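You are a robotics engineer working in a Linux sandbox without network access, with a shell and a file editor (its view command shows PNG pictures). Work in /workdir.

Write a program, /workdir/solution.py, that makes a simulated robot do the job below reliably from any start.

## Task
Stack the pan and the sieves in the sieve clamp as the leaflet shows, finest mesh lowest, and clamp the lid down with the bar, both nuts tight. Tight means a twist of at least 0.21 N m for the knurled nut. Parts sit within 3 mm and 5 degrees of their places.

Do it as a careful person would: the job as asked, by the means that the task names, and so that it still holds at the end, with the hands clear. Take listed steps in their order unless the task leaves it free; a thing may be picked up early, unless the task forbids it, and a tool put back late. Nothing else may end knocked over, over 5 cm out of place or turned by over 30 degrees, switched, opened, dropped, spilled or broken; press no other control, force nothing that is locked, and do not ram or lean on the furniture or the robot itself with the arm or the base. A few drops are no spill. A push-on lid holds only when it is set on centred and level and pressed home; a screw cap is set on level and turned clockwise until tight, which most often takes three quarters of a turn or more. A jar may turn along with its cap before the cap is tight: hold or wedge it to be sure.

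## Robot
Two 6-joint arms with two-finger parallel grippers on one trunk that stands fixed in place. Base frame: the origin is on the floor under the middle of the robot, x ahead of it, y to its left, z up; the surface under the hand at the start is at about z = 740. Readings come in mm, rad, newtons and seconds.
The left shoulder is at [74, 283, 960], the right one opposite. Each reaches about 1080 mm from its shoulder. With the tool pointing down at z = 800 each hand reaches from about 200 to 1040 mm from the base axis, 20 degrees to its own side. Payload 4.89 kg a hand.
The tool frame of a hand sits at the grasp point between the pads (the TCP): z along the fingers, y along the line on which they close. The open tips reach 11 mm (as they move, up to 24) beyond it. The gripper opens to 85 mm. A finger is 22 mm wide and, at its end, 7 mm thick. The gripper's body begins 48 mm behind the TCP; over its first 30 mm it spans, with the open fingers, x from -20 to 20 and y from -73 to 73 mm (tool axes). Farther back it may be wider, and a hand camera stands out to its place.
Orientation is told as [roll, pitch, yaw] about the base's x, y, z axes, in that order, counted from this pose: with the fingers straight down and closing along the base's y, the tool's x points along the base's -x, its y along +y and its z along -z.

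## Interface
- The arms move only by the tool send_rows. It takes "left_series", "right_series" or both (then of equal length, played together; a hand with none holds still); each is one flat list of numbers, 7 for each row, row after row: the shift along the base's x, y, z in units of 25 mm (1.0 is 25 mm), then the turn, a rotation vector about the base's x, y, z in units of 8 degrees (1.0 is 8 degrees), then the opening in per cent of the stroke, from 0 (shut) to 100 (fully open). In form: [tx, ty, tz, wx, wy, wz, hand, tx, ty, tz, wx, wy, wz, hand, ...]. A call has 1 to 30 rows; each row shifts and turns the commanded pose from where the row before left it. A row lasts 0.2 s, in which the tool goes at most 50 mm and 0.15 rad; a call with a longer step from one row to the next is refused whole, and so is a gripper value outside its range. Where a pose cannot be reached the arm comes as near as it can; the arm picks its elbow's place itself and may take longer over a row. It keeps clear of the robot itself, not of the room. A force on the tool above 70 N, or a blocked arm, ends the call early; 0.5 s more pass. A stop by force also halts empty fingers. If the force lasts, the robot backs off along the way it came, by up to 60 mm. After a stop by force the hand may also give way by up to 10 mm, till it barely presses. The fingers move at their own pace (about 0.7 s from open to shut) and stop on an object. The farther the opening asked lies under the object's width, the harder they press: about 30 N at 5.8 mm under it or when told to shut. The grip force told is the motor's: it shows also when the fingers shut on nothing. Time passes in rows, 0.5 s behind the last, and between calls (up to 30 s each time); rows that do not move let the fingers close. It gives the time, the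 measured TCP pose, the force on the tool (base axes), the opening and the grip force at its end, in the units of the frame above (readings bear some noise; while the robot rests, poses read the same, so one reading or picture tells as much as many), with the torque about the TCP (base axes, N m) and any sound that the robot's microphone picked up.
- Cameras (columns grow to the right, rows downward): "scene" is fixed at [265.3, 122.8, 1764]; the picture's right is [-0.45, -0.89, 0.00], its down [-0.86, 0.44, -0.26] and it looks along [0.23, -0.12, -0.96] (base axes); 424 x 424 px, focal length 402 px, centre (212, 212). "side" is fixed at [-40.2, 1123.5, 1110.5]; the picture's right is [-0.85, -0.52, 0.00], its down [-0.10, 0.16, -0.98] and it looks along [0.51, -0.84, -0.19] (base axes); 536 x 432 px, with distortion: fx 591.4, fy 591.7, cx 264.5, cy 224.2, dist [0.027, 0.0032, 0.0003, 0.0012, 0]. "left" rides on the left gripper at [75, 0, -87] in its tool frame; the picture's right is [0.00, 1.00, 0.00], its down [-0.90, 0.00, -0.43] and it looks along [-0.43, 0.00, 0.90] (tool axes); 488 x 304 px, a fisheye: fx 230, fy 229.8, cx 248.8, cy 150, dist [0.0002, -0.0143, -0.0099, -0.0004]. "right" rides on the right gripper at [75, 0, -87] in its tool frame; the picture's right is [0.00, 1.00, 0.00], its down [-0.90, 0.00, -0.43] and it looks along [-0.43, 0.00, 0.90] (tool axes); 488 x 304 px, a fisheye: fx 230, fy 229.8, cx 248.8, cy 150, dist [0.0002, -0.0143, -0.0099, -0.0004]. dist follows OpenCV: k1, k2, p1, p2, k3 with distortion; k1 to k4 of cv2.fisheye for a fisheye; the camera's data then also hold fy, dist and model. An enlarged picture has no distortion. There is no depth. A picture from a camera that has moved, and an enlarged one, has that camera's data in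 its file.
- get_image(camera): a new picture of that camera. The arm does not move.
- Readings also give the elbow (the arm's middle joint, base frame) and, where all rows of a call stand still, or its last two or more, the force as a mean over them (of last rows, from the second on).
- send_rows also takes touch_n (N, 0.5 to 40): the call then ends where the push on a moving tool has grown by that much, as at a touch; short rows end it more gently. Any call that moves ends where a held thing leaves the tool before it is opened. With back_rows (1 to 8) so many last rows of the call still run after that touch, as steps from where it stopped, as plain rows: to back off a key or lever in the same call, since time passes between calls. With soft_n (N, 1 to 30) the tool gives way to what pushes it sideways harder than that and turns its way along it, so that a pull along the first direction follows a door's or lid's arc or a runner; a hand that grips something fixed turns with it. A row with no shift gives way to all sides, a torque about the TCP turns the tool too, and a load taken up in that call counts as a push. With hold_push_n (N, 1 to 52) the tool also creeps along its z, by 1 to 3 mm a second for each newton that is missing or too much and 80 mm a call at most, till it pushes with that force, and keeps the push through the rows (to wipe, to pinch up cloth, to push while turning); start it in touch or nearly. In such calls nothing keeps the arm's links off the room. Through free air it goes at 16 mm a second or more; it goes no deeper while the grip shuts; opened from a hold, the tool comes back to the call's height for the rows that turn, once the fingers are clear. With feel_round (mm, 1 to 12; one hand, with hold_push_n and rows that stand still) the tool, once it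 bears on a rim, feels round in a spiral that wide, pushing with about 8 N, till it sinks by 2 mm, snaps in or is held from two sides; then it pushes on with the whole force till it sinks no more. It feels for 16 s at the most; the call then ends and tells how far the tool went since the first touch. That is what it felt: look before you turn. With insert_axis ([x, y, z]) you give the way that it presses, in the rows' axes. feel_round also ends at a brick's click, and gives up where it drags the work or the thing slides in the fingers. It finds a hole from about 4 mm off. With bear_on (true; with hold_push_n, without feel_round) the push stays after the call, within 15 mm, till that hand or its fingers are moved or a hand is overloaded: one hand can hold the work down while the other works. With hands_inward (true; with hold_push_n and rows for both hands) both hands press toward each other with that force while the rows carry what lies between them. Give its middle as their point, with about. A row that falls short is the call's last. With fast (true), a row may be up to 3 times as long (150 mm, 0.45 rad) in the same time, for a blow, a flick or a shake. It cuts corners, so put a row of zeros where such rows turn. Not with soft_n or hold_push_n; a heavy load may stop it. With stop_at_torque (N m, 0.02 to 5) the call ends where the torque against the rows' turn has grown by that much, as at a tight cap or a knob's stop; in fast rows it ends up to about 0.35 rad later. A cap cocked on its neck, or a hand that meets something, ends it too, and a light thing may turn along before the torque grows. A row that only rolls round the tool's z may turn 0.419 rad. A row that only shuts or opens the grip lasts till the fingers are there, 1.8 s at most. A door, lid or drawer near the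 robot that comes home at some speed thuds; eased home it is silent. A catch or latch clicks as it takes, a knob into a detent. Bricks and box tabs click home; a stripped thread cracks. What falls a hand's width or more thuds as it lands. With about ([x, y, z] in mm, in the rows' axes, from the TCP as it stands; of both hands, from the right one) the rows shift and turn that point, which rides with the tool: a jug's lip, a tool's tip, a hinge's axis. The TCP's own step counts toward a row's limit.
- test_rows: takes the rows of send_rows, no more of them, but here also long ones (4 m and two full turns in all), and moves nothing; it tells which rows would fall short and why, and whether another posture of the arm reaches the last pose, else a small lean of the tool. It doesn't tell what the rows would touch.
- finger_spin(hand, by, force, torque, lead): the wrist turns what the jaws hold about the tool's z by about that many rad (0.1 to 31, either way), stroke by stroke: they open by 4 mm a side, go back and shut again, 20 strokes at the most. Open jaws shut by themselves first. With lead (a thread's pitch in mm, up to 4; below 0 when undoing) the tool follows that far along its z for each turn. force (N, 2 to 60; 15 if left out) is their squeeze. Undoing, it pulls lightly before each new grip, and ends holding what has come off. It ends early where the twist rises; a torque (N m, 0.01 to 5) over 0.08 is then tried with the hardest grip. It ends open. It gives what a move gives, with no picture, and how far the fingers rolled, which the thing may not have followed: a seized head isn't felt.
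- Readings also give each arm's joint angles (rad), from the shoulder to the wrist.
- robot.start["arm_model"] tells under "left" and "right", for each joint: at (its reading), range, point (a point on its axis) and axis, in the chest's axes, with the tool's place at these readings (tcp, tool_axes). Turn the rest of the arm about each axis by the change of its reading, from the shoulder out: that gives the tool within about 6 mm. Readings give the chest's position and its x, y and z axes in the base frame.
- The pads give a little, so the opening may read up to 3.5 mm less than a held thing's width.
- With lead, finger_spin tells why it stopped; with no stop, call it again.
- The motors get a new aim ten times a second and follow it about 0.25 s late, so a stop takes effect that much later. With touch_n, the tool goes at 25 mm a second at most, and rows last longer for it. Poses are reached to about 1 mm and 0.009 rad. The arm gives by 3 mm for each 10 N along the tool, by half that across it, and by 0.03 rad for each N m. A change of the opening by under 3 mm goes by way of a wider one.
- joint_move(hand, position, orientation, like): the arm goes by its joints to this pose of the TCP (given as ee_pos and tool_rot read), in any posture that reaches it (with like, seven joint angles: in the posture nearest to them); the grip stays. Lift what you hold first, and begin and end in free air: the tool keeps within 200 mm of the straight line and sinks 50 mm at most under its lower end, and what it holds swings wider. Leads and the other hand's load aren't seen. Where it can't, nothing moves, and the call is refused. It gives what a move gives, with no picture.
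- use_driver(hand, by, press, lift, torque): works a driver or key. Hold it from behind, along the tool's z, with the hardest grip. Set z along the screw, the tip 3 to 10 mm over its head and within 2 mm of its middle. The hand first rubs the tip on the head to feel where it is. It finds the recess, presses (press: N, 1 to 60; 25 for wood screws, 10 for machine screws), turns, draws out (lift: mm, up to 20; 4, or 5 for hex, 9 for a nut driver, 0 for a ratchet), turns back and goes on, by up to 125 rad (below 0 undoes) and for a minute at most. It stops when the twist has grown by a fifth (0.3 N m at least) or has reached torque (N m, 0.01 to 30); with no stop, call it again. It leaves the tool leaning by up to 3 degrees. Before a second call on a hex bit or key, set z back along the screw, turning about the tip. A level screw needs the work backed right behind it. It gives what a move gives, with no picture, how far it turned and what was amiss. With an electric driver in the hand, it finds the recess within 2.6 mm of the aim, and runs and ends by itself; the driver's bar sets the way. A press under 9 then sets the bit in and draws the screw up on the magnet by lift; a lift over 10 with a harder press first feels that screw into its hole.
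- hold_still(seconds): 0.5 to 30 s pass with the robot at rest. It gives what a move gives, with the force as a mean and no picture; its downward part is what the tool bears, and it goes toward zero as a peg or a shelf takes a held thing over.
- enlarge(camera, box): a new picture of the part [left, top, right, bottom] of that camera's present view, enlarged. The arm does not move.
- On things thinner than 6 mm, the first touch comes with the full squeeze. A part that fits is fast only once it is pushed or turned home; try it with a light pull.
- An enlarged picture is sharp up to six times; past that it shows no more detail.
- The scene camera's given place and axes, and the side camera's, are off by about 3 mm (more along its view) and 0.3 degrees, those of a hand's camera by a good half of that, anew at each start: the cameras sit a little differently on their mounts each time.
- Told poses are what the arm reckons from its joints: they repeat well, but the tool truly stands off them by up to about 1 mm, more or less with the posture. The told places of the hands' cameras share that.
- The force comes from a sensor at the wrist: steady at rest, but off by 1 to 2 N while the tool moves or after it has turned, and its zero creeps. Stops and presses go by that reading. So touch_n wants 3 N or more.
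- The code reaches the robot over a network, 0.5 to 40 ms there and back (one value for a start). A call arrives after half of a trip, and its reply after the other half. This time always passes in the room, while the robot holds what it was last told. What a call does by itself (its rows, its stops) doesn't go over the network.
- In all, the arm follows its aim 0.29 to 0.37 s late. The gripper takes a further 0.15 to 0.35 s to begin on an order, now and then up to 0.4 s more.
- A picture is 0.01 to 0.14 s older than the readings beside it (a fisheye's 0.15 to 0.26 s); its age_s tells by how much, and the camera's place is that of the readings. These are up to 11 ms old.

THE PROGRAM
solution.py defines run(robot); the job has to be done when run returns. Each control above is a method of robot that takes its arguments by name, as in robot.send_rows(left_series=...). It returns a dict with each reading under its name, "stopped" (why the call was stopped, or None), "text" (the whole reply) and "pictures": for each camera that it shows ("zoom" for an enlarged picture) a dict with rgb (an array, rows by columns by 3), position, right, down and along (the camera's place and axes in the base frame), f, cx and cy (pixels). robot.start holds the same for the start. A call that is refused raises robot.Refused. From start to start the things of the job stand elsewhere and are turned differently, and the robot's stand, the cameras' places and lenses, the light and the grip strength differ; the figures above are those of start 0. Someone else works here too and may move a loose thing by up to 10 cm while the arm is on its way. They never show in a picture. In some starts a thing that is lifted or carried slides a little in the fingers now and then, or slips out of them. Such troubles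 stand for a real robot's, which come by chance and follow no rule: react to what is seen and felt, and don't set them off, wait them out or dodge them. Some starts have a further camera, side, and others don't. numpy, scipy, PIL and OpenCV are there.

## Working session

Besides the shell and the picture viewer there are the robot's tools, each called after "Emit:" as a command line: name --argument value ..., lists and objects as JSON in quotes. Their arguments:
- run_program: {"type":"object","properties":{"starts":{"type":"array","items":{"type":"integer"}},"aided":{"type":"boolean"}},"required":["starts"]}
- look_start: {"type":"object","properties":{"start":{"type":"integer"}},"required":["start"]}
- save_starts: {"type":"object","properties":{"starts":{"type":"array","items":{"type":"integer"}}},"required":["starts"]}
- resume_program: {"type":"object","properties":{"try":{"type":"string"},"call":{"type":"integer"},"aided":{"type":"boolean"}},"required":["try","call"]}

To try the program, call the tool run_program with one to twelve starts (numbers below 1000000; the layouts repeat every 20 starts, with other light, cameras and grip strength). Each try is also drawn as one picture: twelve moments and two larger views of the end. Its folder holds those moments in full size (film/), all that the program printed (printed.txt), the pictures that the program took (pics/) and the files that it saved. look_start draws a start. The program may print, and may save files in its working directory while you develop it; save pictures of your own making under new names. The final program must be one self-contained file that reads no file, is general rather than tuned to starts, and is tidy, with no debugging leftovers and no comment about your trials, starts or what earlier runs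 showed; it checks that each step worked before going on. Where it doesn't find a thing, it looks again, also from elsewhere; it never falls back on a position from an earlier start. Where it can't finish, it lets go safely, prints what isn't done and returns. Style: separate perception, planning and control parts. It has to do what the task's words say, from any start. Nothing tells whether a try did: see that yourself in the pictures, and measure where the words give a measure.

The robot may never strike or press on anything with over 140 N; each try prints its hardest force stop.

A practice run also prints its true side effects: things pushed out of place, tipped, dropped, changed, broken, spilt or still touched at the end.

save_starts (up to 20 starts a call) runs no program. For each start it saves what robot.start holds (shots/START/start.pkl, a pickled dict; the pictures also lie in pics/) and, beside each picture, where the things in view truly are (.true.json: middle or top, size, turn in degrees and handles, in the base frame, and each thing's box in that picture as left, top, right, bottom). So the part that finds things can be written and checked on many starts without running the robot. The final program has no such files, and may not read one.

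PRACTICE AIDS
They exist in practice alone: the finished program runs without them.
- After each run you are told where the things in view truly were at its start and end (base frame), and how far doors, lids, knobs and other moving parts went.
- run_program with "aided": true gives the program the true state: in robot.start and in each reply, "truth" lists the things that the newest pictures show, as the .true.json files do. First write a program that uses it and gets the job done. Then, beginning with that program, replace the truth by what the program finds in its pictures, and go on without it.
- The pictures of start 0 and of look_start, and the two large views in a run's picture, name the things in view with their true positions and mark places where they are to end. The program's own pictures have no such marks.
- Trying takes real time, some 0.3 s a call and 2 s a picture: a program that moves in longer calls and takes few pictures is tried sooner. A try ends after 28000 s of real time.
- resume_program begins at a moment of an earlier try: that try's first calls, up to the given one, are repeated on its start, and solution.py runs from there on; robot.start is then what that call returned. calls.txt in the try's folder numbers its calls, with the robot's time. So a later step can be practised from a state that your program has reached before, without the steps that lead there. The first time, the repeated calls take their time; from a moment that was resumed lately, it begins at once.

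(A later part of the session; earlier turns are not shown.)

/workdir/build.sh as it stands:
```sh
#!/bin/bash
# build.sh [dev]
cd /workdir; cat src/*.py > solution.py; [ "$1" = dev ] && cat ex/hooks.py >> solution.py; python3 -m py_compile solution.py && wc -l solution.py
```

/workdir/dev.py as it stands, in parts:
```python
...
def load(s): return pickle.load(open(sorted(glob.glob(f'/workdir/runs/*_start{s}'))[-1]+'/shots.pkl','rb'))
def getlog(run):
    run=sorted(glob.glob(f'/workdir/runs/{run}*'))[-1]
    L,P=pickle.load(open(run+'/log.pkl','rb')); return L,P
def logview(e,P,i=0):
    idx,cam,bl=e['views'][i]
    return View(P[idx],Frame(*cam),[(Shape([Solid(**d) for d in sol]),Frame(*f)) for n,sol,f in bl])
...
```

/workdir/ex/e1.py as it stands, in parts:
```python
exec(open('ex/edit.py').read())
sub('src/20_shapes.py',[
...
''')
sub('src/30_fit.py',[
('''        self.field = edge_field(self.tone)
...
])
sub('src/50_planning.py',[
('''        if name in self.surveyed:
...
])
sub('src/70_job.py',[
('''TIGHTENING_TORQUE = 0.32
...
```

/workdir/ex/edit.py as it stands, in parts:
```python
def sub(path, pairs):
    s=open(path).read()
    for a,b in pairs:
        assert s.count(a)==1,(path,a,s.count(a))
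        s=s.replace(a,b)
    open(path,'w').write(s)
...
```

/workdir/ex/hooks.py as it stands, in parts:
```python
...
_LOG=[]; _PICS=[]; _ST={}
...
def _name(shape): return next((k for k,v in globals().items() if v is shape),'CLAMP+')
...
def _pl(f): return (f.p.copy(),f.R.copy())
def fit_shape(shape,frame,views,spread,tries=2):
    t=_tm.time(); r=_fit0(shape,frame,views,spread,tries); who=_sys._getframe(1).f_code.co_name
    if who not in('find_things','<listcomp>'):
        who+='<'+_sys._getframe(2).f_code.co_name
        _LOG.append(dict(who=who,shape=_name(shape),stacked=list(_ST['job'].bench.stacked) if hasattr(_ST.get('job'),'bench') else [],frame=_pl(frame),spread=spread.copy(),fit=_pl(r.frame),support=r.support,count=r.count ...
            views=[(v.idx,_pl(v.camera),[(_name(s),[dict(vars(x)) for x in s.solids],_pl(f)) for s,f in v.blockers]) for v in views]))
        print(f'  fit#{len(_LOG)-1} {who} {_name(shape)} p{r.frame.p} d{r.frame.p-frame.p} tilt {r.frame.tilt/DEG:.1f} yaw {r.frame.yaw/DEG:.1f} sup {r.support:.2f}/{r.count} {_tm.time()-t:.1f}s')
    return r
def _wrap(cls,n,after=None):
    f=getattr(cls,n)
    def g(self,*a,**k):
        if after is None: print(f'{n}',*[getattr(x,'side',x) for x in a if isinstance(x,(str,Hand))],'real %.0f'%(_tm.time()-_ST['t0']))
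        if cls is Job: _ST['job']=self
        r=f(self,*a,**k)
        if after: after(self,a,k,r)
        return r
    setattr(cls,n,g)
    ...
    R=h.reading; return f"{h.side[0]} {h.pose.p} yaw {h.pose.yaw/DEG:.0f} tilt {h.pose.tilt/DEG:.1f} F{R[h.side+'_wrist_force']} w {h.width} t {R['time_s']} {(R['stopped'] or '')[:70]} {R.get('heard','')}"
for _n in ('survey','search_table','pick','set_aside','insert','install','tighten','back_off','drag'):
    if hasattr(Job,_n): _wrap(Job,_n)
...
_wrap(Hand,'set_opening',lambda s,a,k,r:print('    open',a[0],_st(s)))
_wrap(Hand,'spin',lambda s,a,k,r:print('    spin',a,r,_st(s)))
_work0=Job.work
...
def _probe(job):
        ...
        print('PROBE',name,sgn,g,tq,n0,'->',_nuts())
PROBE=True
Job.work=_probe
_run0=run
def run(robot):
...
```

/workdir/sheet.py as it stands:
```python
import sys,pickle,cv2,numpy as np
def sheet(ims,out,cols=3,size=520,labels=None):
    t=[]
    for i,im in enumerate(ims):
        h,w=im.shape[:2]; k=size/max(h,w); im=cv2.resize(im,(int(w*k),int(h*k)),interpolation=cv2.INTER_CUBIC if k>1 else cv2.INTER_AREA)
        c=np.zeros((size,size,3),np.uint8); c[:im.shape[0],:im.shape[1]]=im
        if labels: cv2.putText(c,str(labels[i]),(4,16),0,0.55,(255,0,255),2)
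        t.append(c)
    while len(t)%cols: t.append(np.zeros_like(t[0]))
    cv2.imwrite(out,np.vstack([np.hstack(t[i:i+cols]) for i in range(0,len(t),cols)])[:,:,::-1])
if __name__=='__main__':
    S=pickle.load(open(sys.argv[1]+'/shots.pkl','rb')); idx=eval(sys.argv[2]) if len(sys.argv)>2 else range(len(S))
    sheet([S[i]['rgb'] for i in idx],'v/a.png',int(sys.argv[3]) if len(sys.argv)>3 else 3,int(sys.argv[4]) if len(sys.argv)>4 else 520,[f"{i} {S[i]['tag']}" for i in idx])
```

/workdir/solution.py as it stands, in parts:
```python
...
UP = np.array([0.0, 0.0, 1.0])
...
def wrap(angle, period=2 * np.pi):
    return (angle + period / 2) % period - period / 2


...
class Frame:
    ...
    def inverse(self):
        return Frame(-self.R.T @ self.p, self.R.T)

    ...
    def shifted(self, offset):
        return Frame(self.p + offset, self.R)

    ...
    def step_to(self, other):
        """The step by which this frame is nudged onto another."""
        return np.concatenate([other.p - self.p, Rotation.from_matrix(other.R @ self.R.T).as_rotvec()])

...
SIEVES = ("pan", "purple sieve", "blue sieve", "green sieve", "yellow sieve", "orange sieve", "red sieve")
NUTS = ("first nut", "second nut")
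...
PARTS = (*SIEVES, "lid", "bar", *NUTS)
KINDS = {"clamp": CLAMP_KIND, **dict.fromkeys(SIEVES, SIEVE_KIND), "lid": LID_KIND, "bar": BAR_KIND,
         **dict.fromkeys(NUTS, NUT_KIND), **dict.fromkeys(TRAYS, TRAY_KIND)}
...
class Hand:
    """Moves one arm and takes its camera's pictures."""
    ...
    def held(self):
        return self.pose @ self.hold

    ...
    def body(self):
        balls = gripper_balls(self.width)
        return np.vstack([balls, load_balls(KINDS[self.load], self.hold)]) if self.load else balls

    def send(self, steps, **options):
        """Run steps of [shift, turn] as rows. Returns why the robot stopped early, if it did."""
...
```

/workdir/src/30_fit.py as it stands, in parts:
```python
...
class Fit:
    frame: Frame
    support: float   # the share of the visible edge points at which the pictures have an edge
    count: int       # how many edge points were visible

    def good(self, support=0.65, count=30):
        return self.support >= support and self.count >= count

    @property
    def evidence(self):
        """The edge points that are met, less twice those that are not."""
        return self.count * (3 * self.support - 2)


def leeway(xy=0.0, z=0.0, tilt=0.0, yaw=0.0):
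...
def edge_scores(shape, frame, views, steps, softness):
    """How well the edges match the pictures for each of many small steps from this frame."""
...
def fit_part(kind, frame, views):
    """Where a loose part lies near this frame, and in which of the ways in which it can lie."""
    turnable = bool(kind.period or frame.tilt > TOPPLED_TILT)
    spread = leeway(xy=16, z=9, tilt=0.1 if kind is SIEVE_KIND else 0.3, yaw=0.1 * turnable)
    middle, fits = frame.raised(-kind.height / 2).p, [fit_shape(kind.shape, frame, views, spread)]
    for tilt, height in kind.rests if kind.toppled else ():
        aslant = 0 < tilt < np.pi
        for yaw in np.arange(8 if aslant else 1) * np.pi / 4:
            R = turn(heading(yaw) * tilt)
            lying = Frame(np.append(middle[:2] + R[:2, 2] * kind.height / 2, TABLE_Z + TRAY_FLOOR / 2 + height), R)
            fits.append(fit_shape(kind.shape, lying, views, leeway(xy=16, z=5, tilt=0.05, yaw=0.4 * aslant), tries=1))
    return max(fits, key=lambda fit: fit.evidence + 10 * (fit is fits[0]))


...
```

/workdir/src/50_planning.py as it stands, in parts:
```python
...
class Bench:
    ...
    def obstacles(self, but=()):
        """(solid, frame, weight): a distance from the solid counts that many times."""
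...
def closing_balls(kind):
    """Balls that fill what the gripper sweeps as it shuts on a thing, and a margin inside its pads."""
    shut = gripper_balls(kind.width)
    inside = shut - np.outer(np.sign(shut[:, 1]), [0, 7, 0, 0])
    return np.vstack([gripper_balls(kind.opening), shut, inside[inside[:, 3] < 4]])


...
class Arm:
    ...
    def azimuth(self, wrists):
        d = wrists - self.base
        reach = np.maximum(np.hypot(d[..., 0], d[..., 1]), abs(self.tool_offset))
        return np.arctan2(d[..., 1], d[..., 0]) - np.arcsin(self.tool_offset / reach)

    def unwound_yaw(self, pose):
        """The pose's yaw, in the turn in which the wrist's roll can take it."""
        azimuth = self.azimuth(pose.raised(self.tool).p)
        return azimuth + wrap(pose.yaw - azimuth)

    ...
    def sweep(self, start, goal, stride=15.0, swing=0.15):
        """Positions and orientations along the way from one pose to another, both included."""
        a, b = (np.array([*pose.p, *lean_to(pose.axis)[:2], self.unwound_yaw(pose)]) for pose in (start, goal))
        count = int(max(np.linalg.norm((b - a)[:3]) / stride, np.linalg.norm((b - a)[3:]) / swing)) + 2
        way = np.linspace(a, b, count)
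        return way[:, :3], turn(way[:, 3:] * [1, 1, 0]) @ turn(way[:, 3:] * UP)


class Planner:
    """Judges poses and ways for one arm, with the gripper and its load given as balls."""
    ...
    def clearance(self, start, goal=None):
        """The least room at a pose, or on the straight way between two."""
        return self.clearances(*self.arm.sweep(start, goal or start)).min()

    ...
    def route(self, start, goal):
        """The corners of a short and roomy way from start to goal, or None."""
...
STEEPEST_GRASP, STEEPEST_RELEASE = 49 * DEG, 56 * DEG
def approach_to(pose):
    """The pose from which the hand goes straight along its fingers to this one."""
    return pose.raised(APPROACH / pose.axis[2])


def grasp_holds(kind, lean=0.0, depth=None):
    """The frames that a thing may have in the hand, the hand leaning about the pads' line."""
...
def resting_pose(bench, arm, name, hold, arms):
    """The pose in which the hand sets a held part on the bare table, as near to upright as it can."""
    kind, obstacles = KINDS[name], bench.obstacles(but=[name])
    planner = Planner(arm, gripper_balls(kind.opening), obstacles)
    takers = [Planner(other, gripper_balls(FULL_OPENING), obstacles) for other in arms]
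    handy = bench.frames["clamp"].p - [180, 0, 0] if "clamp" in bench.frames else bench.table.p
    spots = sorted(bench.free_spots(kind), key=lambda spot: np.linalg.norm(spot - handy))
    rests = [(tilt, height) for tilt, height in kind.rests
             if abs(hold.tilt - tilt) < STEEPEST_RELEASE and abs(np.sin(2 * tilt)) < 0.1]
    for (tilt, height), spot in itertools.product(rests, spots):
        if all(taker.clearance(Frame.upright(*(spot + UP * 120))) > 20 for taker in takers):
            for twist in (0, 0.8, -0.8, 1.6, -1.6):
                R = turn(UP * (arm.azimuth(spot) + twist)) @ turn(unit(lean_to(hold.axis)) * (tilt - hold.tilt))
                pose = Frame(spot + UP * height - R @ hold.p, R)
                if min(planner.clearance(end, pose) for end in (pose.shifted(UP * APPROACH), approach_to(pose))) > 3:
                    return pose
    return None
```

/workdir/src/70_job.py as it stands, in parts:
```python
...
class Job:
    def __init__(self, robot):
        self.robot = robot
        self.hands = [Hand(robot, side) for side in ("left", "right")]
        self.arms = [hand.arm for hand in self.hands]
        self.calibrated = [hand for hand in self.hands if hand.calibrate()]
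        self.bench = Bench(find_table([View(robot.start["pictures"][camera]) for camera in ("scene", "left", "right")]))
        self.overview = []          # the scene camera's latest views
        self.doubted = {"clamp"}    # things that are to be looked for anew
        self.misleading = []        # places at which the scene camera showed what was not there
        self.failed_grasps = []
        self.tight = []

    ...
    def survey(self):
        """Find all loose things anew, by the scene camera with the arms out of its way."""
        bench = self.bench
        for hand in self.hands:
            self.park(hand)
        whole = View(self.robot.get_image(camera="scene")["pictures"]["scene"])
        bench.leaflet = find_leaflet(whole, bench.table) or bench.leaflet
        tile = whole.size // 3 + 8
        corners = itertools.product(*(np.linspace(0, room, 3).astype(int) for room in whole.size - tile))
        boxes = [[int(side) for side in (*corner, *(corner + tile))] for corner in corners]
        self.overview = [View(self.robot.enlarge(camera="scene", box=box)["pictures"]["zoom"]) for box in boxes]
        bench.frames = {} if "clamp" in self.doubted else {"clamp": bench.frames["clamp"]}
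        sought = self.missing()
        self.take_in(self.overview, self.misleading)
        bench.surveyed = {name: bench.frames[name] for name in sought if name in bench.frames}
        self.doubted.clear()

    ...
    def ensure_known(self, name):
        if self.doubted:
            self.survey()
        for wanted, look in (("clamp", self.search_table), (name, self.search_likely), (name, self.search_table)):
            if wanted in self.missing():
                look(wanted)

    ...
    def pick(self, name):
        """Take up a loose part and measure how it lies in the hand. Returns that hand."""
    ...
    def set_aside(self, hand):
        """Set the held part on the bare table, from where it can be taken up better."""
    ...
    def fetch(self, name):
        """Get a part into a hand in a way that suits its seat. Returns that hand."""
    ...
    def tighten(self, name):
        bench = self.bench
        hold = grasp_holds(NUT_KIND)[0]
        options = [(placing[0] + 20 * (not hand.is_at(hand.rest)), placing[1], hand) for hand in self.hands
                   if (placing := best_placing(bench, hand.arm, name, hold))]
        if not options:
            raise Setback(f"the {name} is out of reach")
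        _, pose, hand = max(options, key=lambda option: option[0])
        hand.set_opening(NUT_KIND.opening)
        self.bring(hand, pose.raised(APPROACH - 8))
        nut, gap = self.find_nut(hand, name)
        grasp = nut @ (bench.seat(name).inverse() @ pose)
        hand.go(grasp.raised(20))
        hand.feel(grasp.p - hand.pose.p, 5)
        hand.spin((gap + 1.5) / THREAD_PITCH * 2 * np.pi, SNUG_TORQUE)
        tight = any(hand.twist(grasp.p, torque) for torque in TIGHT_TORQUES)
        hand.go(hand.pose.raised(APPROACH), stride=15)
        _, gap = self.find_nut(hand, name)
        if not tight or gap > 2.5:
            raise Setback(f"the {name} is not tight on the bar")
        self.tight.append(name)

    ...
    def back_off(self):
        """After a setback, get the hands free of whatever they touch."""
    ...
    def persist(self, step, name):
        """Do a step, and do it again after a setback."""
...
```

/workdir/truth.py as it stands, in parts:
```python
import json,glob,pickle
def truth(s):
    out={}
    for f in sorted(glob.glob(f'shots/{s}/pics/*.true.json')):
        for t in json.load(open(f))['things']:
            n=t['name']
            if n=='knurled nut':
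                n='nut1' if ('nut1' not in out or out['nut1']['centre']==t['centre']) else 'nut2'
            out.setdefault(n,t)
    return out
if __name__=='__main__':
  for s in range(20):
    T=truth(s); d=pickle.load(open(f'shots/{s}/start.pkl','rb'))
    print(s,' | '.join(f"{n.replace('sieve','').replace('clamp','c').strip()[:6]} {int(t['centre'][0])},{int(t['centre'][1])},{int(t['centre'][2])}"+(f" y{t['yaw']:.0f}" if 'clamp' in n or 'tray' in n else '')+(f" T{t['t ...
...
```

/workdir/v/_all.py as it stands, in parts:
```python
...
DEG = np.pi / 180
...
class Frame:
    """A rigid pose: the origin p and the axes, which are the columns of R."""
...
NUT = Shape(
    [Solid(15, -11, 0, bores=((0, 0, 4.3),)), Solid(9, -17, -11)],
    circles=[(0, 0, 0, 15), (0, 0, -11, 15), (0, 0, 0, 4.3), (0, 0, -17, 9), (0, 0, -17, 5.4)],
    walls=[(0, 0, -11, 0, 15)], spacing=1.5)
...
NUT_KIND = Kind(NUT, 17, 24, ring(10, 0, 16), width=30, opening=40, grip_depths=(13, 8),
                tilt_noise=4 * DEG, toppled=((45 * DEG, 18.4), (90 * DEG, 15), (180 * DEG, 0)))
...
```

```bash
cd /workdir && cat > ex/t.py <<'E'
exec(open('dev.py').read())
import os
from multiprocessing import Pool
_f=fit_shape; REC=[]
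def fit_shape(*a,**k):
    r=_f(*a,**k); REC.append(r); return r
def one(d):
    L,P=getlog(os.path.basename(d)); o=[]
    for i,e in enumerate(L):
        if 'inspect' in e['who'] and e['shape']=='NUT':
            kind=NUT_KIND
            v=logview(e,P); f=Frame(*e['frame']); REC.clear(); r=fit_part(kind,f,[v])
            o.append((d[5:8]+d[-3:]+f'#{i}',[(x.frame.tilt/DEG,x.frame.p[2],x.support,x.count,edge_scores(NUT,x.frame,[v],np.zeros((1,6)),0.2)[0]) for x in REC]))
    return o
with Pool(2) as p: R=sum(p.map(one,sorted(glob.glob('runs/01[78]*'))),[])
pickle.dump(R,open('v/nutfits.pkl','wb'))
E
time python3 ex/t.py; cat > ex/t2.py <<'E'
import pickle,numpy as np
R=pickle.load(open('v/nutfits.pkl','rb'))
for c in (0.0,0.15,0.25,0.35,0.45):
    up=[];inv=[]
    for n,F in R:
        F=np.array(F); ev=F[:,3]*(F[:,4]-c)
        isinv=n.startswith('017133#86') or (n.startswith('018146') and not n.endswith('#77'))
        right=(F[:,0]>160) if isinv else (F[:,0]<25)
        (inv if isinv else up).append(round(ev[right].max()-ev[~right].max()))
    print(c,sorted(up)[:8],sorted(inv))
for n,F in R[:3]+[r for r in R if r[0] in('018146#80','018144#80','017133#86','017135#83')]:
    F=np.array(F); print(n,np.round(F[np.argsort(-F[:,4])[:5]],2).tolist())
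E
python3 ex/t2.py
```

```text
0.0 [4, 5, 5, 5, 6, 6, 6, 6] [30, 32, 32, 32, 33, 33, 33, 34, 34, 35]
0.15 [11, 11, 11, 11, 12, 12, 12, 12] [24, 26, 26, 26, 27, 27, 27, 27, 28, 29]
0.25 [12, 14, 15, 15, 15, 16, 16, 16] [20, 21, 21, 22, 22, 23, 23, 23, 24, 25]
0.35 [11, 13, 14, 15, 16, 16, 17, 17] [16, 17, 17, 17, 18, 19, 19, 19, 20, 21]
0.45 [10, 13, 14, 14, 15, 16, 16, 16] [12, 13, 13, 13, 14, 15, 15, 15, 16, 17]
017121#83 [[0.77, 759.19, 1.0, 127.0, 0.85], [1.03, 759.03, 0.99, 127.0, 0.85], [40.54, 760.19, 0.82, 118.0, 0.71], [40.65, 760.04, 0.83, 119.0, 0.7], [178.89, 748.75, 0.73, 168.0, 0.6]]
017121#91 [[16.09, 757.01, 0.93, 138.0, 0.82], [14.26, 754.49, 0.94, 137.0, 0.79], [91.93, 755.15, 0.75, 140.0, 0.49], [91.8, 754.87, 0.76, 140.0, 0.48], [40.62, 751.76, 0.68, 120.0, 0.48]]
017121#94 [[1.85, 756.7, 1.0, 127.0, 0.86], [1.81, 756.71, 1.0, 127.0, 0.86], [39.79, 756.94, 0.84, 119.0, 0.73], [39.5, 756.95, 0.83, 119.0, 0.72], [40.72, 755.29, 0.77, 124.0, 0.64]]
017133#86 [[179.85, 743.91, 0.98, 168.0, 0.82], [1.79, 755.33, 0.95, 127.0, 0.81], [1.82, 755.54, 0.96, 127.0, 0.81], [41.79, 755.43, 0.83, 120.0, 0.78], [41.88, 755.18, 0.82, 120.0, 0.77]]
017135#83 [[12.99, 758.53, 0.99, 126.0, 0.82], [11.17, 759.06, 0.98, 126.0, 0.8], [41.56, 762.82, 0.97, 117.0, 0.76], [41.97, 763.27, 0.94, 118.0, 0.75], [38.77, 764.09, 0.86, 123.0, 0.64]]
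018144#80 [[0.15, 759.94, 0.98, 127.0, 0.73], [0.27, 759.9, 0.99, 127.0, 0.73], [41.32, 759.79, 0.91, 120.0, 0.55], [40.8, 760.44, 0.87, 120.0, 0.54], [40.66, 760.64, 0.84, 120.0, 0.53]]
018146#80 [[2.11, 751.59, 0.94, 127.0, 0.79], [178.47, 739.81, 0.9, 168.0, 0.79], [40.87, 752.11, 0.86, 119.0, 0.78], [40.14, 752.52, 0.85, 120.0, 0.77], [31.6, 753.35, 0.92, 118.0, 0.77]]
real	1m21.170s
user	2m17.593s
sys	0m2.127s
```

```bash
cd /workdir && python3 - <<'E'
exec(open('ex/edit.py').read())
sub('src/30_fit.py',[('''
    @property
    def evidence(self):
        """The edge points that are met, less twice those that are not."""
        return self.count * (3 * self.support - 2)
''',''),
('''    return max(fits, key=lambda fit: fit.evidence + 10 * (fit is fits[0]))
''','''
    def evidence(fit):
        score = edge_scores(kind.shape, fit.frame, views, np.zeros((1, 6)), 0.2)[0]
        return fit.count * (score - 0.3) + 4 * (fit is fits[0])

    return max(fits, key=evidence)
''')])
sub('src/50_planning.py',[('''             if abs(hold.tilt - tilt) < STEEPEST_RELEASE and abs(np.sin(2 * tilt)) < 0.1]
''','''             if abs(hold.tilt - tilt) < STEEPEST_RELEASE and abs(wrap(tilt, np.pi / 2)) < DEG]   # not on a slant
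''')])
sub('src/70_job.py',[('self.tight = []','self.tight = set()'),('self.tight.append(name)','self.tight.add(name)'),
('''        bench = self.bench
        hold = grasp_holds(NUT_KIND)[0]
''','''        bench = self.bench
        self.tight.discard(name)
        hold = grasp_holds(NUT_KIND)[0]
''')])
sub('ex/hooks.py',[
("_wrap(Hand,'spin'","_wrap(Hand,'twist',lambda s,a,k,r:print('    twist',a[1],r,_ST.get('tw')))\n_send0=Hand.send\ndef _send(self,steps,**o):\n    r=_send0(self,steps,**o)\n    if 'stop_at_torque' in o: _ST['tw']=(round(o['stop_at_torque'],2),self.torque,round((self.arm.azimuth(self.pose.p)+0.6-self.arm.unwound_yaw(self.pose))/DEG),r,self.reading[self.side+'_grasp_force'])\n    if 'heard' in self.reading['text'] or 'sound' in self.reading['text']: print('SOUND',[l for l in self.reading['text'].split('\\n') if 'heard' in l or 'sound' in l])\n    return r\nHand.send=_send\n_wrap(Hand,'spin'"),
("if who not in('find_things','<listcomp>'):","if who not in('find_things','<listcomp>','fit_part'):"),
("def _wrap(cls","""_fp0=fit_part
def fit_part(kind,frame,views):
    t=_tm.time(); r=_fp0(kind,frame,views)
    _LOG.append(dict(who='inspect',shape=_name(kind.shape),stacked=[],frame=_pl(frame),spread=None,fit=_pl(r.frame),support=r.support,count=r.count,
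            views=[(v.idx,_pl(v.camera),[(_name(s),[dict(vars(x)) for x in s.solids],_pl(f)) for s,f in v.blockers]) for v in views]))
    print(f'  fit#{len(_LOG)-1} inspect {_name(kind.shape)} p{r.frame.p} d{r.frame.p-frame.p} tilt {r.frame.tilt/DEG:.1f} yaw {r.frame.yaw/DEG:.1f} sup {r.support:.2f}/{r.count} {_tm.time()-t:.1f}s')
    return r
def _wrap(cls"""),
("'search_table',","'search_table','search_likely',"),
("PROBE=True\nJob.work=_probe\n","""def _topple(job,name,target):
    global best_grasp
    kind=KINDS[name]; bench=job.bench; bg0=best_grasp
    def rev(bench,arm,name,avoid=()):
        frame=bench.frames[name]; planner=Planner(arm,closing_balls(kind),bench.obstacles(but=[name])); lean=(45 if frame.tilt<1 else 135)*DEG; o=[]
        for hold in grasp_holds(kind,lean)+grasp_holds(kind,-lean):
            pose=frame@hold.inverse()
            if pose.tilt<53*DEG and (room:=min(planner.clearance(approach_to(pose),pose),planner.clearance(pose,pose.shifted(UP*45))))>1: o.append((room-abs(arm.unwound_yaw(pose)-arm.azimuth(pose.p)),hold))
        return max(o,key=lambda x:x[0],default=None)
    job.ensure_known(name); job.set_aside(job.pick(name))
    for t in (90,180)[:1+(target>90)]:
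        best_grasp=rev
        try: hand=job.pick(name)
        finally: best_grasp=bg0
        k=copy.copy(kind); KINDS[name]=k; k.__class__=type('K',(Kind,),{'rests':property(lambda s:[r for r in kind.rests if abs(r[0]-t*DEG)<.01])})
        try: job.set_aside(hand)
        finally: KINDS[name]=kind
    del bench.frames[name]; job.doubted.add(name); print('TOPPLED',name,target)
def _righting(job):
    for name,target in PLAN:
        try: _topple(job,name,target)
        except Setback as e: print('TOPPLE FAILED',e); job.back_off(); continue
        def step(name):
            job.ensure_known(name); job.set_aside(job.fetch(name))
        job.persist(step,name); print('RIGHTED',name)
_travel0=Hand.travel
def _travel(self,goal,obstacles):
    if self.load in _ST.get('drops',{}) and _sys._getframe(2).f_code.co_name=='insert':
        share=_ST['drops'].pop(self.load); corners=Planner(self.arm,self.body(),obstacles).route(self.pose,goal)
        if corners:
            P=[Frame(p,R) for a,b in zip([self.pose]+corners,corners) for p,R in zip(*self.arm.sweep(a,b,40,0.13))]; n=max(1,int(share*len(P)))
            steps=[a.step_to(b) for a,b in zip([self.pose]+P,P)]; self.send(steps[:n]); name=self.load; print('DROP',name,round(share,2),self.held.p)
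            self.opening=min(self.width+8,85); self.load=None; self.send(steps[n:n+3]+[np.zeros(6)]); self.opening=0; self.load=name; self.send([np.zeros(6)])
    return _travel0(self,goal,obstacles)
Hand.travel=_travel
def _work(job):
    rng=np.random.default_rng(int(job.robot.start['pictures']['scene']['rgb'].sum()))
    if MODE=='right':
        global PLAN
        PLAN=[(NUTS[0],180),(SIEVES[rng.integers(7)],180),(NUTS[1],90)]; return _righting(job)
    if MODE=='drop': _ST['drops']={PARTS[i]:rng.uniform(0.05,1) for i in [rng.integers(7),rng.integers(7,9),rng.integers(9,11)]}
    _probe(job)
exec(open('/workdir/ex/mode.py').read()) if 0 else None
#MODE#
Job.work=_work
"""),
])
s=open('ex/hooks.py').read().replace("exec(open('/workdir/ex/mode.py').read()) if 0 else None\n","");open('ex/hooks.py','w').write(s)
open('build.sh','w').write('''#!/bin/bash
# build.sh [dev [mode [probe]]]
cd /workdir; cat src/*.py > solution.py; [ "$1" = dev ] && sed "s/^#MODE#/MODE='${2:-plain}'; PROBE=${3:-False}/" ex/hooks.py >> solution.py; python3 -m py_compile solution.py && wc -l solution.py
''')
E
./build.sh dev right
```

```text
1789 solution.py
```

Emit:
run_program --starts '[100,104,109]'

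```text
start 100: the program ran to its end; ended at 268 s after 115 calls; force stops 0; side effects: none; picture: runs/019_start100/film.png
truly, at the start (base frame, mm): sieve clamp middle [544.0, 64.0, 843.0], turned 77.0 degrees; sieve pan middle [646.0, -146.0, 758.0], turned 95.0 degrees; purple sieve middle [763.0, 249.0, 758.0], turned -92.0 degrees; blue sieve middle [530.0, 230.0, 758.0], turned -149.0 degrees; green sieve middle [769.0, -183.0, 758.0], turned -9.0 degrees; yellow sieve middle [655.0, 253.0, 758.0], turned -92.0 degrees; orange sieve middle [535.0, 387.0, 758.0], turned -6.0 degrees; red sieve middle [703.0, 80.0, 754.0], turned 107.0 degrees; sieve lid middle [660.0, 381.0, 761.0], turned 111.0 degrees; clamp bar middle [455.0, -200.0, 753.0], turned -171.0 degrees; knurled nut middle [622.0, -241.0, 752.0], turned -103.0 degrees; knurled nut middle [624.0, -302.0, 752.0], turned -47.0 degrees; sieve clamp tray middle [663.0, -210.0, 746.0], turned -84.0 degrees; sieve tray middle [657.0, 309.0, 745.0], turned -92.0 degrees
truly, at the end (base frame, mm): 
 is not in the clamp; the first nut is not tight; the second nut is not tight
END real 249 cpu 53
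                                                                                                                                                                                                                                                                                                                                                                                                                                                                                                                                                                                                                                                                                                                                                                                                                                                                                                                                                                                                                                                                                                                                                                                                                                                                                                                                                                                                                                                                                                                                                                                                                                                                                                                                                                                                                                                                                                                                                                                                                                                                                                                                                                                                                                                                                                                                                                                                                                                                                                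.

start 104: the program ran to its end; ended at 304 s after 140 calls; force stops 0; side effects: none; picture: runs/019_start104/film.png
truly, at the start (base frame, mm): sieve clamp middle [598.0, 104.0, 843.0], turned 170.0 degrees; sieve pan middle [604.0, -198.0, 758.0], turned -152.0 degrees; purple sieve middle [760.0, 86.0, 754.0], turned -1.0 degrees; blue sieve middle [530.0, 300.0, 758.0], turned 15.0 degrees; green sieve middle [738.0, -149.0, 758.0], turned -85.0 degrees; yellow sieve middle [645.0, 264.0, 758.0], turned -90.0 degrees; orange sieve middle [753.0, 376.0, 758.0], turned -90.0 degrees; red sieve middle [408.0, 66.0, 754.0], turned -83.0 degrees; sieve lid middle [645.0, 376.0, 761.0], turned -90.0 degrees; clamp bar middle [817.0, -275.0, 755.0], turned -42.0 degrees; knurled nut middle [561.0, -286.0, 752.0], turned -74.0 degrees; knurled nut middle [635.0, -30.0, 748.0], turned 142.0 degrees; sieve clamp tray middle [635.0, -214.0, 746.0], turned -85.0 degrees; sieve tray middle [645.0, 320.0, 745.0], turned -90.0 degrees; sieve stack leaflet middle [925.0, 45.0, 873.0], turned -90.0 degrees
truly, at the end (base frame, mm): sieve clamp middle [598.0, 104.0, 843.0], turned 170.0 degrees; sieve pan middle [281.0, 29.0, 754.0], turned -175.0 degrees; purple sieve middle [760.0, 86.0, 754.0], turned -1.0 degrees; blue sieve middle [530.0, 300.0, 758.0], turned 15.0 degrees; green sieve middle [738.0, -149.0, 758.0], turned -85.0 degrees; yellow sieve middle [645.0, 264.0, 758.0], turned -90.0 degrees; orange sieve middle [753.0, 376.0, 758.0], turned -90.0 degrees; red sieve middle [408.0, 66.0, 754.0], turned -83.0 degrees; sieve lid middle [645.0, 376.0, 761.0], turned -90.0 degrees; clamp bar middle [817.0, -275.0, 755.0], turned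 -42.0 degrees; knurled nut middle [319.0, 157.0, 748.0], turned -48.0 degrees; knurled nut middle [419.0, 185.0, 754.0], turned -135.0 degrees; sieve clamp tray middle [635.0, -214.0, 746.0], turned -85.0 degrees
 is not in the clamp; the first nut is not tight; the second nut is not tight
END real 267 cpu 62
                                                                                                                                                                                                                                                                                                                                                                                                                                                                                                                                                                                                                                                                                                                                                                                                                                                                                                                                                                                                                                                                                                                                                                                                                                                                                                                                                                                                                                                                                                                                                                                                                                                                                                                                                                                                                                                                                                                                                                                                                                                                                                                                                                        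                                                                                                                                                                                                                                                                                                                        .

start 109: the program ran to its end; ended at 407 s after 183 calls; force stops 0; side effects: none; picture: runs/019_start109/film.png
truly, at the start (base frame, mm): sieve clamp middle [532.0, 52.0, 843.0], turned 56.0 degrees; sieve pan middle [765.0, -180.0, 758.0], turned 127.0 degrees; purple sieve middle [813.0, 242.0, 758.0], turned 154.0 degrees; blue sieve middle [630.0, 391.0, 758.0], turned 66.0 degrees; green sieve middle [762.0, -300.0, 758.0], turned -36.0 degrees; yellow sieve middle [695.0, 264.0, 758.0], turned -90.0 degrees; orange sieve middle [809.0, 393.0, 758.0], turned -131.0 degrees; red sieve middle [587.0, 264.0, 758.0], turned -90.0 degrees; sieve lid middle [452.0, 347.0, 757.0], turned -80.0 degrees; clamp bar middle [533.0, -292.0, 757.0], turned -24.0 degrees; knurled nut middle [734.0, -396.0, 748.0], turned 106.0 degrees; knurled nut middle [816.0, -44.0, 748.0], turned 46.0 degrees; sieve tray middle [695.0, 320.0, 745.0], turned -90.0 degrees; sieve clamp tray middle [695.0, -230.0, 746.0], turned -90.0 degrees
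truly, at the end (base frame, mm): 
 is not in the clamp; the first nut is not tight; the second nut is not tight
END real 345 cpu 73
                                                                                                                                                                                                                                                                                                                                                                                                                                                                                                                                                                                                                                                                                                                                                                                                                                                                                                                                                                                                                                                                                                                                                                                                                                                                                                                                                                                                                                                                                                                                                                                                                                                                                                                                                                                                                                                                                                                                                                                                                                                                                                                                                                                                                                                                                                                                                         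                                                                                                                                       .
```

```bash
cd /workdir && for s in 100 104 109; do echo == $s; grep -v "^    \(go\|open\|feel\)\|calibrate\|find_leaf" runs/019_start$s/printed.txt | cut -c1-150 | sed 's/ real [0-9]*//' | head -120; done | cut -c1-130 | head -230
```

```text
== 100
survey
  known {'clamp': [545.0, 69.0], 'pan': [646.0, -141.0], 'purple ': [763.0, 255.0], 'blue si': [529.0, 235.0], 'green s': [770.0, 
pick first nut
  fit#3 inspect NUT p[ 624.7 -301.8  759.9] d[-0.8 -4.3  0.9] tilt 0.3 yaw 0.3 sup 0.98/127 2.0s
  fit#4 refit<hover NUT p[ 624.1 -302.3  760.2] d[-0.6 -0.5  0.4] tilt 0.4 yaw 0.3 sup 0.99/125 0.2s
  fit#5 measure_hold<g NUT p[  0.9  -0.1 -10.8] d[ 0.9 -0.1 -0.6] tilt 1.0 yaw 60.0 sup 1.00/85 0.2s
  hold [  0.9  -0.1 -10.8] tilt 0.0 yaw 60.0
set_aside right
pick first nut
  fit#6 inspect NUT p[354.3  61.9 755.6] d[-0.7 -0.1 -1.4] tilt 1.7 yaw 104.8 sup 1.00/127 2.1s
  fit#7 refit<hover NUT p[353.9  61.5 756.2] d[-0.4 -0.4  0.5] tilt 0.6 yaw 104.9 sup 1.00/125 0.2s
  fit#8 measure_hold<g NUT p[ -5.8  -0.  -16.9] d[ 0.4 -0.   0.1] tilt 44.9 yaw 60.0 sup 1.00/97 0.2s
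  hold [ -5.8  -0.  -16.9] tilt 44.9 yaw 60.0
set_aside right
pick first nut
  fit#9 inspect NUT p[355.   64.7 753.3] d[ 0.   2.7 -1.7] tilt 90.0 yaw 105.7 sup 0.99/136 2.0s
  fit#10 refit<hover NUT p[354.1  63.5 753.4] d[-0.9 -1.2  0.2] tilt 89.7 yaw 105.3 sup 1.00/155 0.3s
  fit#11 measure_hold<g NUT p[ -4.3  -0.2 -26.5] d[-0.5 -0.2  0.6] tilt 135.2 yaw 60.0 sup 1.00/115 0.2s
  hold [ -4.3  -0.2 -26.5] tilt 135.2 yaw 60.0
set_aside right
TOPPLED first nut 180
survey
  known {'clamp': [544.0, 64.0], 'pan': [646.0, -141.0], 'purple ': [763.0, 255.0], 'blue si': [529.0, 235.0], 'green s': [770.0, 
pick first nut
  fit#13 inspect NUT p[ 623.  -241.6  760. ] d[-0.1 -5.2  1. ] tilt 0.7 yaw -0.2 sup 0.99/127 2.1s
  fit#14 refit<hover NUT p[ 622.3 -241.4  761.2] d[-0.8  0.2  1.2] tilt 1.5 yaw -0.2 sup 1.00/125 0.2s
  fit#15 measure_hold<g NUT p[  0.3  -0.  -10.4] d[ 0.3 -0.  -0.2] tilt 0.9 yaw 40.0 sup 1.00/88 0.2s
  hold [  0.3  -0.  -10.4] tilt 0.0 yaw 40.0
set_aside left
RIGHTED first nut
pick red sieve
  fit#16 inspect SIEVE p[703.2  79.5 768.1] d[ 0.4 -0.4 -1.9] tilt 1.3 yaw -0.0 sup 0.92/211 1.1s
  fit#17 refit<hover SIEVE p[703.4  79.4 768. ] d[ 0.1 -0.1 -0.1] tilt 0.1 yaw -73.0 sup 0.99/198 0.2s
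  fit#18 measure_hold<g SIEVE p[0.3 0.  4.4] d[ 0.3  0.  -0.1] tilt 0.2 yaw -50.0 sup 0.97/169 0.2s
  hold [0.3 0.  4.4] tilt 0.0 yaw -51.0
set_aside left
pick red sieve
  fit#19 inspect SIEVE p[287.  143.5 767.2] d[-0.  -0.5 -0.8] tilt 0.3 yaw -79.5 sup 0.94/205 1.1s
  fit#20 refit<hover SIEVE p[287.  143.2 767.9] d[ 0.1 -0.3  0.7] tilt 0.1 yaw -79.5 sup 0.95/197 0.2s
  fit#21 measure_hold<g SIEVE p[-10.   -0.1  -4.8] d[ 0.4 -0.1 -0.7] tilt 43.7 yaw -10.0 sup 0.96/135 0.1s
  hold [-10.   -0.1  -4.8] tilt 43.7 yaw -10.0
set_aside left
TOPPLE FAILED something lies where the red sieve was to be set down
back_off
survey
TOPPLE FAILED the left arm has no free way
back_off
set_aside left
Not done: the pan is not in the clamp; the purple sieve is not in the clamp; the blue sieve is not in the clamp; the green sieve i
END cpu 53
                                                                                                                                  
== 104
survey
  known {'clamp': [601.0, 105.0], 'pan': [608.0, -199.0], 'purple ': [764.0, 86.0], 'blue si': [533.0, 302.0], 'green s': [743.0, 
pick first nut
  fit#3 inspect NUT p[635.1 -29.4 756.8] d[-2.6  0.9 -2.2] tilt 1.9 yaw 1.2 sup 0.99/127 2.0s
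  fit#4 refit<hover NUT p[635.1 -29.6 756.3] d[ 0.  -0.2 -0.5] tilt 0.5 yaw 1.2 sup 1.00/125 0.3s
  fit#5 measure_hold<g NUT p[  0.2  -0.1 -10.4] d[ 0.2 -0.1 -0.2] tilt 1.2 yaw 30.0 sup 1.00/87 0.2s
  hold [  0.2  -0.1 -10.4] tilt 0.0 yaw 30.0
set_aside left
pick first nut
  fit#6 inspect NUT p[409.  186.4 756.5] d[-0.   0.4 -0.5] tilt 1.9 yaw 14.7 sup 0.99/127 2.3s
  fit#7 refit<hover NUT p[409.8 186.6 756.3] d[ 0.8  0.2 -0.1] tilt 0.5 yaw 14.7 sup 1.00/149 0.2s
  fit#8 measure_hold<g NUT p[  6.6   0.  -17.2] d[ 0.4  0.  -0.2] tilt 45.4 yaw 10.0 sup 1.00/110 0.2s
  hold [  6.6   0.  -17.2] tilt 45.4 yaw 10.0
set_aside left
pick first nut
  fit#9 inspect NUT p[406.7 188.9 753.7] d[-2.3  2.9 -1.3] tilt 89.5 yaw 41.6 sup 0.97/156 2.1s
  fit#10 refit<hover NUT p[406.3 189.4 754.4] d[-0.5  0.5  0.7] tilt 89.7 yaw 41.3 sup 0.99/166 0.2s
  fit#11 measure_hold<g NUT p[  4.1  -0.1 -27.9] d[ 0.3 -0.1 -0.8] tilt 135.5 yaw 20.0 sup 1.00/143 0.2s
  hold [  4.1  -0.1 -27.9] tilt 135.5 yaw 20.0
set_aside left
TOPPLED first nut 180
survey
  known {'clamp': [598.0, 105.0], 'pan': [608.0, -199.0], 'purple ': [764.0, 86.0], 'blue si': [533.0, 301.0], 'green s': [743.0, 
pick first nut
  fit#13 inspect NUT p[ 562.  -286.6  758.9] d[-2.7  2.1 -0.1] tilt 0.7 yaw 0.5 sup 1.00/127 1.9s
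  fit#14 refit<hover NUT p[ 561.8 -286.2  759.2] d[-0.2  0.3  0.3] tilt 1.2 yaw 0.5 sup 0.99/125 0.2s
  fit#15 measure_hold<g NUT p[ -0.3  -0.  -10.1] d[-0.3 -0.   0.1] tilt 0.9 yaw 50.0 sup 1.00/87 0.2s
  hold [ -0.3  -0.  -10.1] tilt 0.0 yaw 50.0
set_aside left
RIGHTED first nut
pick pan
  fit#16 inspect SIEVE p[ 605.4 -197.6  770.3] d[ 0.2 -0.2  0.3] tilt 0.5 yaw 0.0 sup 0.95/202 1.3s
  fit#17 refit<hover SIEVE p[ 605.  -197.4  770.7] d[-0.4  0.2  0.4] tilt 0.2 yaw 30.0 sup 0.97/196 0.2s
  fit#18 measure_hold<g SIEVE p[ 0.1 -0.1  4.5] d[ 0.1 -0.1  0. ] tilt 0.9 yaw 50.0 sup 0.95/168 0.2s
  hold [ 0.1 -0.1  4.5] tilt 0.0 yaw 50.0
set_aside left
pick pan
  fit#19 inspect SIEVE p[281.9  28.6 766.6] d[ 0.9  0.6 -1.4] tilt 0.6 yaw 6.7 sup 0.97/202 1.3s
  fit#20 refit<hover SIEVE p[281.4  28.9 767. ] d[-0.5  0.3  0.4] tilt 0.4 yaw 6.7 sup 0.82/233 0.2s
TOPPLE FAILED the fingers did not close on the pan
back_off
pick second nut
  fit#21 inspect NUT p[407.7 186.1 741.5] d[ -0.1  -1.1 -17.5] tilt 179.1 yaw 162.2 sup 0.99/168 1.9s
  fit#22 refit<hover NUT p[409.9 185.7 740.5] d[ 2.2 -0.4 -1. ] tilt 179.0 yaw -150.8 sup 1.00/167 0.2s
  fit#23 measure_hold<g NUT p[  5.   -0.  -34.2] d[ 1.  -0.  -7.2] tilt 130.4 yaw -170.0 sup 1.00/120 0.2s
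  hold [  5.   -0.  -34.2] tilt 130.4 yaw -170.0
set_aside left
TOPPLE FAILED the second nut left the fingers
back_off
left: the left arm has no free way
back_off
left: the left arm fell short
back_off
left: the left arm fell short
back_off
left: the left arm fell short
back_off
left: the left arm fell short
back_off
Not done: the pan is not in the clamp; the purple sieve is not in the clamp; the blue sieve is not in the clamp; the green sieve i
END cpu 62
                                                                                                                                  
== 109
survey
  known {'clamp': [530.0, 46.0], 'pan': [764.0, -186.0], 'purple ': [812.0, 236.0], 'blue si': [629.0, 385.0], 'green s': [761.0, 
pick first nut
  fit#3 inspect NUT p[ 734.1 -396.3  757.1] d[ 2.4  4.8 -1.9] tilt 1.8 yaw 0.0 sup 1.00/127 2.0s
  fit#4 refit<hover NUT p[ 734.1 -396.4  756.6] d[-0.  -0.1 -0.5] tilt 0.4 yaw 0.0 sup 1.00/125 0.3s
  fit#5 measure_hold<g NUT p[  0.2  -0.  -10.6] d[ 0.2 -0.  -0.4] tilt 1.2 yaw 50.0 sup 1.00/87 0.2s
  hold [  0.2  -0.  -10.6] tilt 0.0 yaw 50.0
set_aside right
pick first nut
  fit#6 inspect NUT p[367.   62.3 756.5] d[ 0.   0.3 -0.5] tilt 1.6 yaw 94.0 sup 1.00/127 2.1s
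  fit#7 refit<hover NUT p[366.2  61.7 755.7] d[-0.9 -0.6 -0.8] tilt 0.4 yaw 94.0 sup 1.00/125 0.3s
  fit#8 measure_hold<g NUT p[ -5.3   0.1 -17.5] d[ 0.9  0.1 -0.5] tilt 42.3 yaw 50.0 sup 1.00/98 0.2s
  hold [ -5.3   0.1 -17.5] tilt 42.3 yaw 50.0
set_aside right
pick first nut
  fit#9 inspect NUT p[372.3  59.4 753.2] d[ 5.3 -2.6 -1.8] tilt 90.2 yaw 93.0 sup 0.97/137 2.2s
  fit#10 refit<hover NUT p[371.2  58.1 753. ] d[-1.  -1.3 -0.2] tilt 89.6 yaw 92.7 sup 0.99/156 0.2s
  fit#11 measure_hold<g NUT p[ -3.7  -0.1 -27. ] d[ 0.2 -0.1  0.1] tilt 135.3 yaw 50.0 sup 1.00/111 0.2s
  hold [ -3.7  -0.1 -27. ] tilt 135.3 yaw 50.0
set_aside right
TOPPLED first nut 180
survey
  known {'clamp': [533.0, 51.0], 'pan': [764.0, -186.0], 'purple ': [812.0, 236.0], 'blue si': [629.0, 385.0], 'green s': [761.0, 
pick first nut
  fit#13 inspect NUT p[367.3  62.6 739.1] d[  1.9   7.1 -19.9] tilt 178.8 yaw -129.5 sup 0.92/168 2.0s
  fit#14 refit<hover NUT p[366.9  62.  740.2] d[-0.4 -0.6  1.1] tilt 179.6 yaw 167.8 sup 1.00/159 0.2s
  fit#15 measure_hold<g NUT p[  2.3  -0.  -29.2] d[-0.6 -0.  -1.3] tilt 148.7 yaw -140.0 sup 1.00/105 0.2s
  hold [  2.3  -0.  -29.2] tilt 148.7 yaw -140.0
set_aside right
pick first nut
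  fit#16 inspect NUT p[365.9  61.2 741.8] d[-1.1 -0.8  1.8] tilt 178.6 yaw -74.6 sup 0.98/168 2.0s
  fit#17 refit<hover NUT p[366.7  62.1 740.1] d[ 0.8  0.9 -1.8] tilt 178.9 yaw -101.0 sup 1.00/155 0.2s
  fit#18 measure_hold<g NUT p[ -4.9   0.1 -29.6] d[-0.9  0.1 -2.6] tilt 134.5 yaw -140.0 sup 1.00/115 0.2s
  hold [ -4.9   0.1 -29.6] tilt 134.5 yaw -140.0
set_aside right
pick first nut
  fit#19 inspect NUT p[367.7  63.2 752.9] d[ 0.7  1.2 -2.1] tilt 89.4 yaw -96.1 sup 0.97/136 2.1s
  fit#20 refit<hover NUT p[366.4  62.1 754.7] d[-1.4 -1.1  1.8] tilt 90.2 yaw -96.2 sup 1.00/125 0.2s
  fit#21 measure_hold<g NUT p[ -7.8  -0.  -19.3] d[-1.6 -0.  -2.3] tilt 41.5 yaw -140.0 sup 1.00/96 0.2s
  hold [ -7.8  -0.  -19.3] tilt 41.5 yaw -140.0
set_aside right
pick first nut
  fit#22 inspect NUT p[366.8  62.2 756.6] d[-0.2  0.2 -0.4] tilt 1.6 yaw -96.0 sup 0.99/127 1.9s
  fit#23 refit<hover NUT p[366.8  62.4 756.1] d[ 0.1  0.1 -0.5] tilt 0.7 yaw -96.0 sup 1.00/125 0.2s
  fit#24 measure_hold<g NUT p[  0.1   0.1 -10. ] d[0.1 0.1 0.2] tilt 1.3 yaw -140.0 sup 1.00/83 0.2s
  hold [  0.1   0.1 -10. ] tilt 0.0 yaw -140.0
set_aside right
RIGHTED first nut
pick orange sieve
  fit#25 inspect SIEVE p[809.3 393.1 771.2] d[1.2 6.6 1.2] tilt 0.1 yaw -0.0 sup 0.99/207 1.3s
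  fit#26 refit<hover SIEVE p[809.  393.3 771. ] d[-0.2  0.2 -0.1] tilt 0.2 yaw 49.0 sup 0.99/196 0.2s
  fit#27 measure_hold<g SIEVE p[0.5 0.1 4.1] d[ 0.5  0.1 -0.4] tilt 0.4 yaw -30.0 sup 0.96/167 0.2s
  hold [0.5 0.1 4.1] tilt 0.0 yaw -30.0
set_aside left
pick orange sieve
  fit#28 inspect SIEVE p[358.9 -65.3 766.8] d[-0.1  0.7 -1.2] tilt 0.2 yaw 0.0 sup 0.96/202 1.2s
  fit#29 refit<hover SIEVE p[359.  -65.3 766.9] d[0.2 0.  0.1] tilt 0.2 yaw -79.0 sup 0.99/197 0.2s
  fit#30 measure_hold<g SIEVE p[-10.2  -0.   -4.3] d[ 0.2 -0.  -0.2] tilt 44.2 yaw -30.0 sup 1.00/136 0.2s
  hold [-10.2  -0.   -4.3] tilt 44.2 yaw -30.0
set_aside left
pick orange sieve
  fit#31 inspect SIEVE p[360.7 -65.1 777.5] d[ 1.7  0.9 -0.5] tilt 89.4 yaw -75.5 sup 0.89/225 1.2s
  fit#32 refit<hover SIEVE p[359.7 -64.1 778.3] d[-1.   1.   0.8] tilt 87.8 yaw -74.5 sup 0.80/173 0.2s
  fit#33 measure_hold<g SIEVE p[ -7.4  -0.1 -23.2] d[ 0.4 -0.1 -1. ] tilt 136.9 yaw -30.0 sup 0.91/148 0.2s
  hold [ -7.4  -0.1 -23.2] tilt 136.9 yaw -30.0
set_aside left
TOPPLED orange sieve 180
survey
orange sieve: the left arm has no free way
back_off
survey
orange sieve: the left arm has no free way
back_off
survey
orange sieve: the left arm has no free way
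back_off
survey
orange sieve: the left arm has no free way
back_off
survey
orange sieve: the left arm has no free way
back_off
survey
orange sieve: the left arm has no free way
back_off
survey
orange sieve: the left arm has no free way
back_off
survey
orange sieve: the left arm has no free way
gave up on the orange sieve
left: the left arm has no free way
back_off
left: the left arm has no free way
back_off
left: the left arm has no free way
back_off
left: the left arm has no free way
back_off
left: the left arm has no free way
back_off
left: the left arm has no free way
back_off
left: the left arm has no free way
back_off
left: the left arm has no free way
gave up on the left
Not done: the pan is not in the clamp; the purple sieve is not in the clamp; the blue sieve is not in the clamp; the green sieve i
END cpu 73
                                                                                                                                  
```

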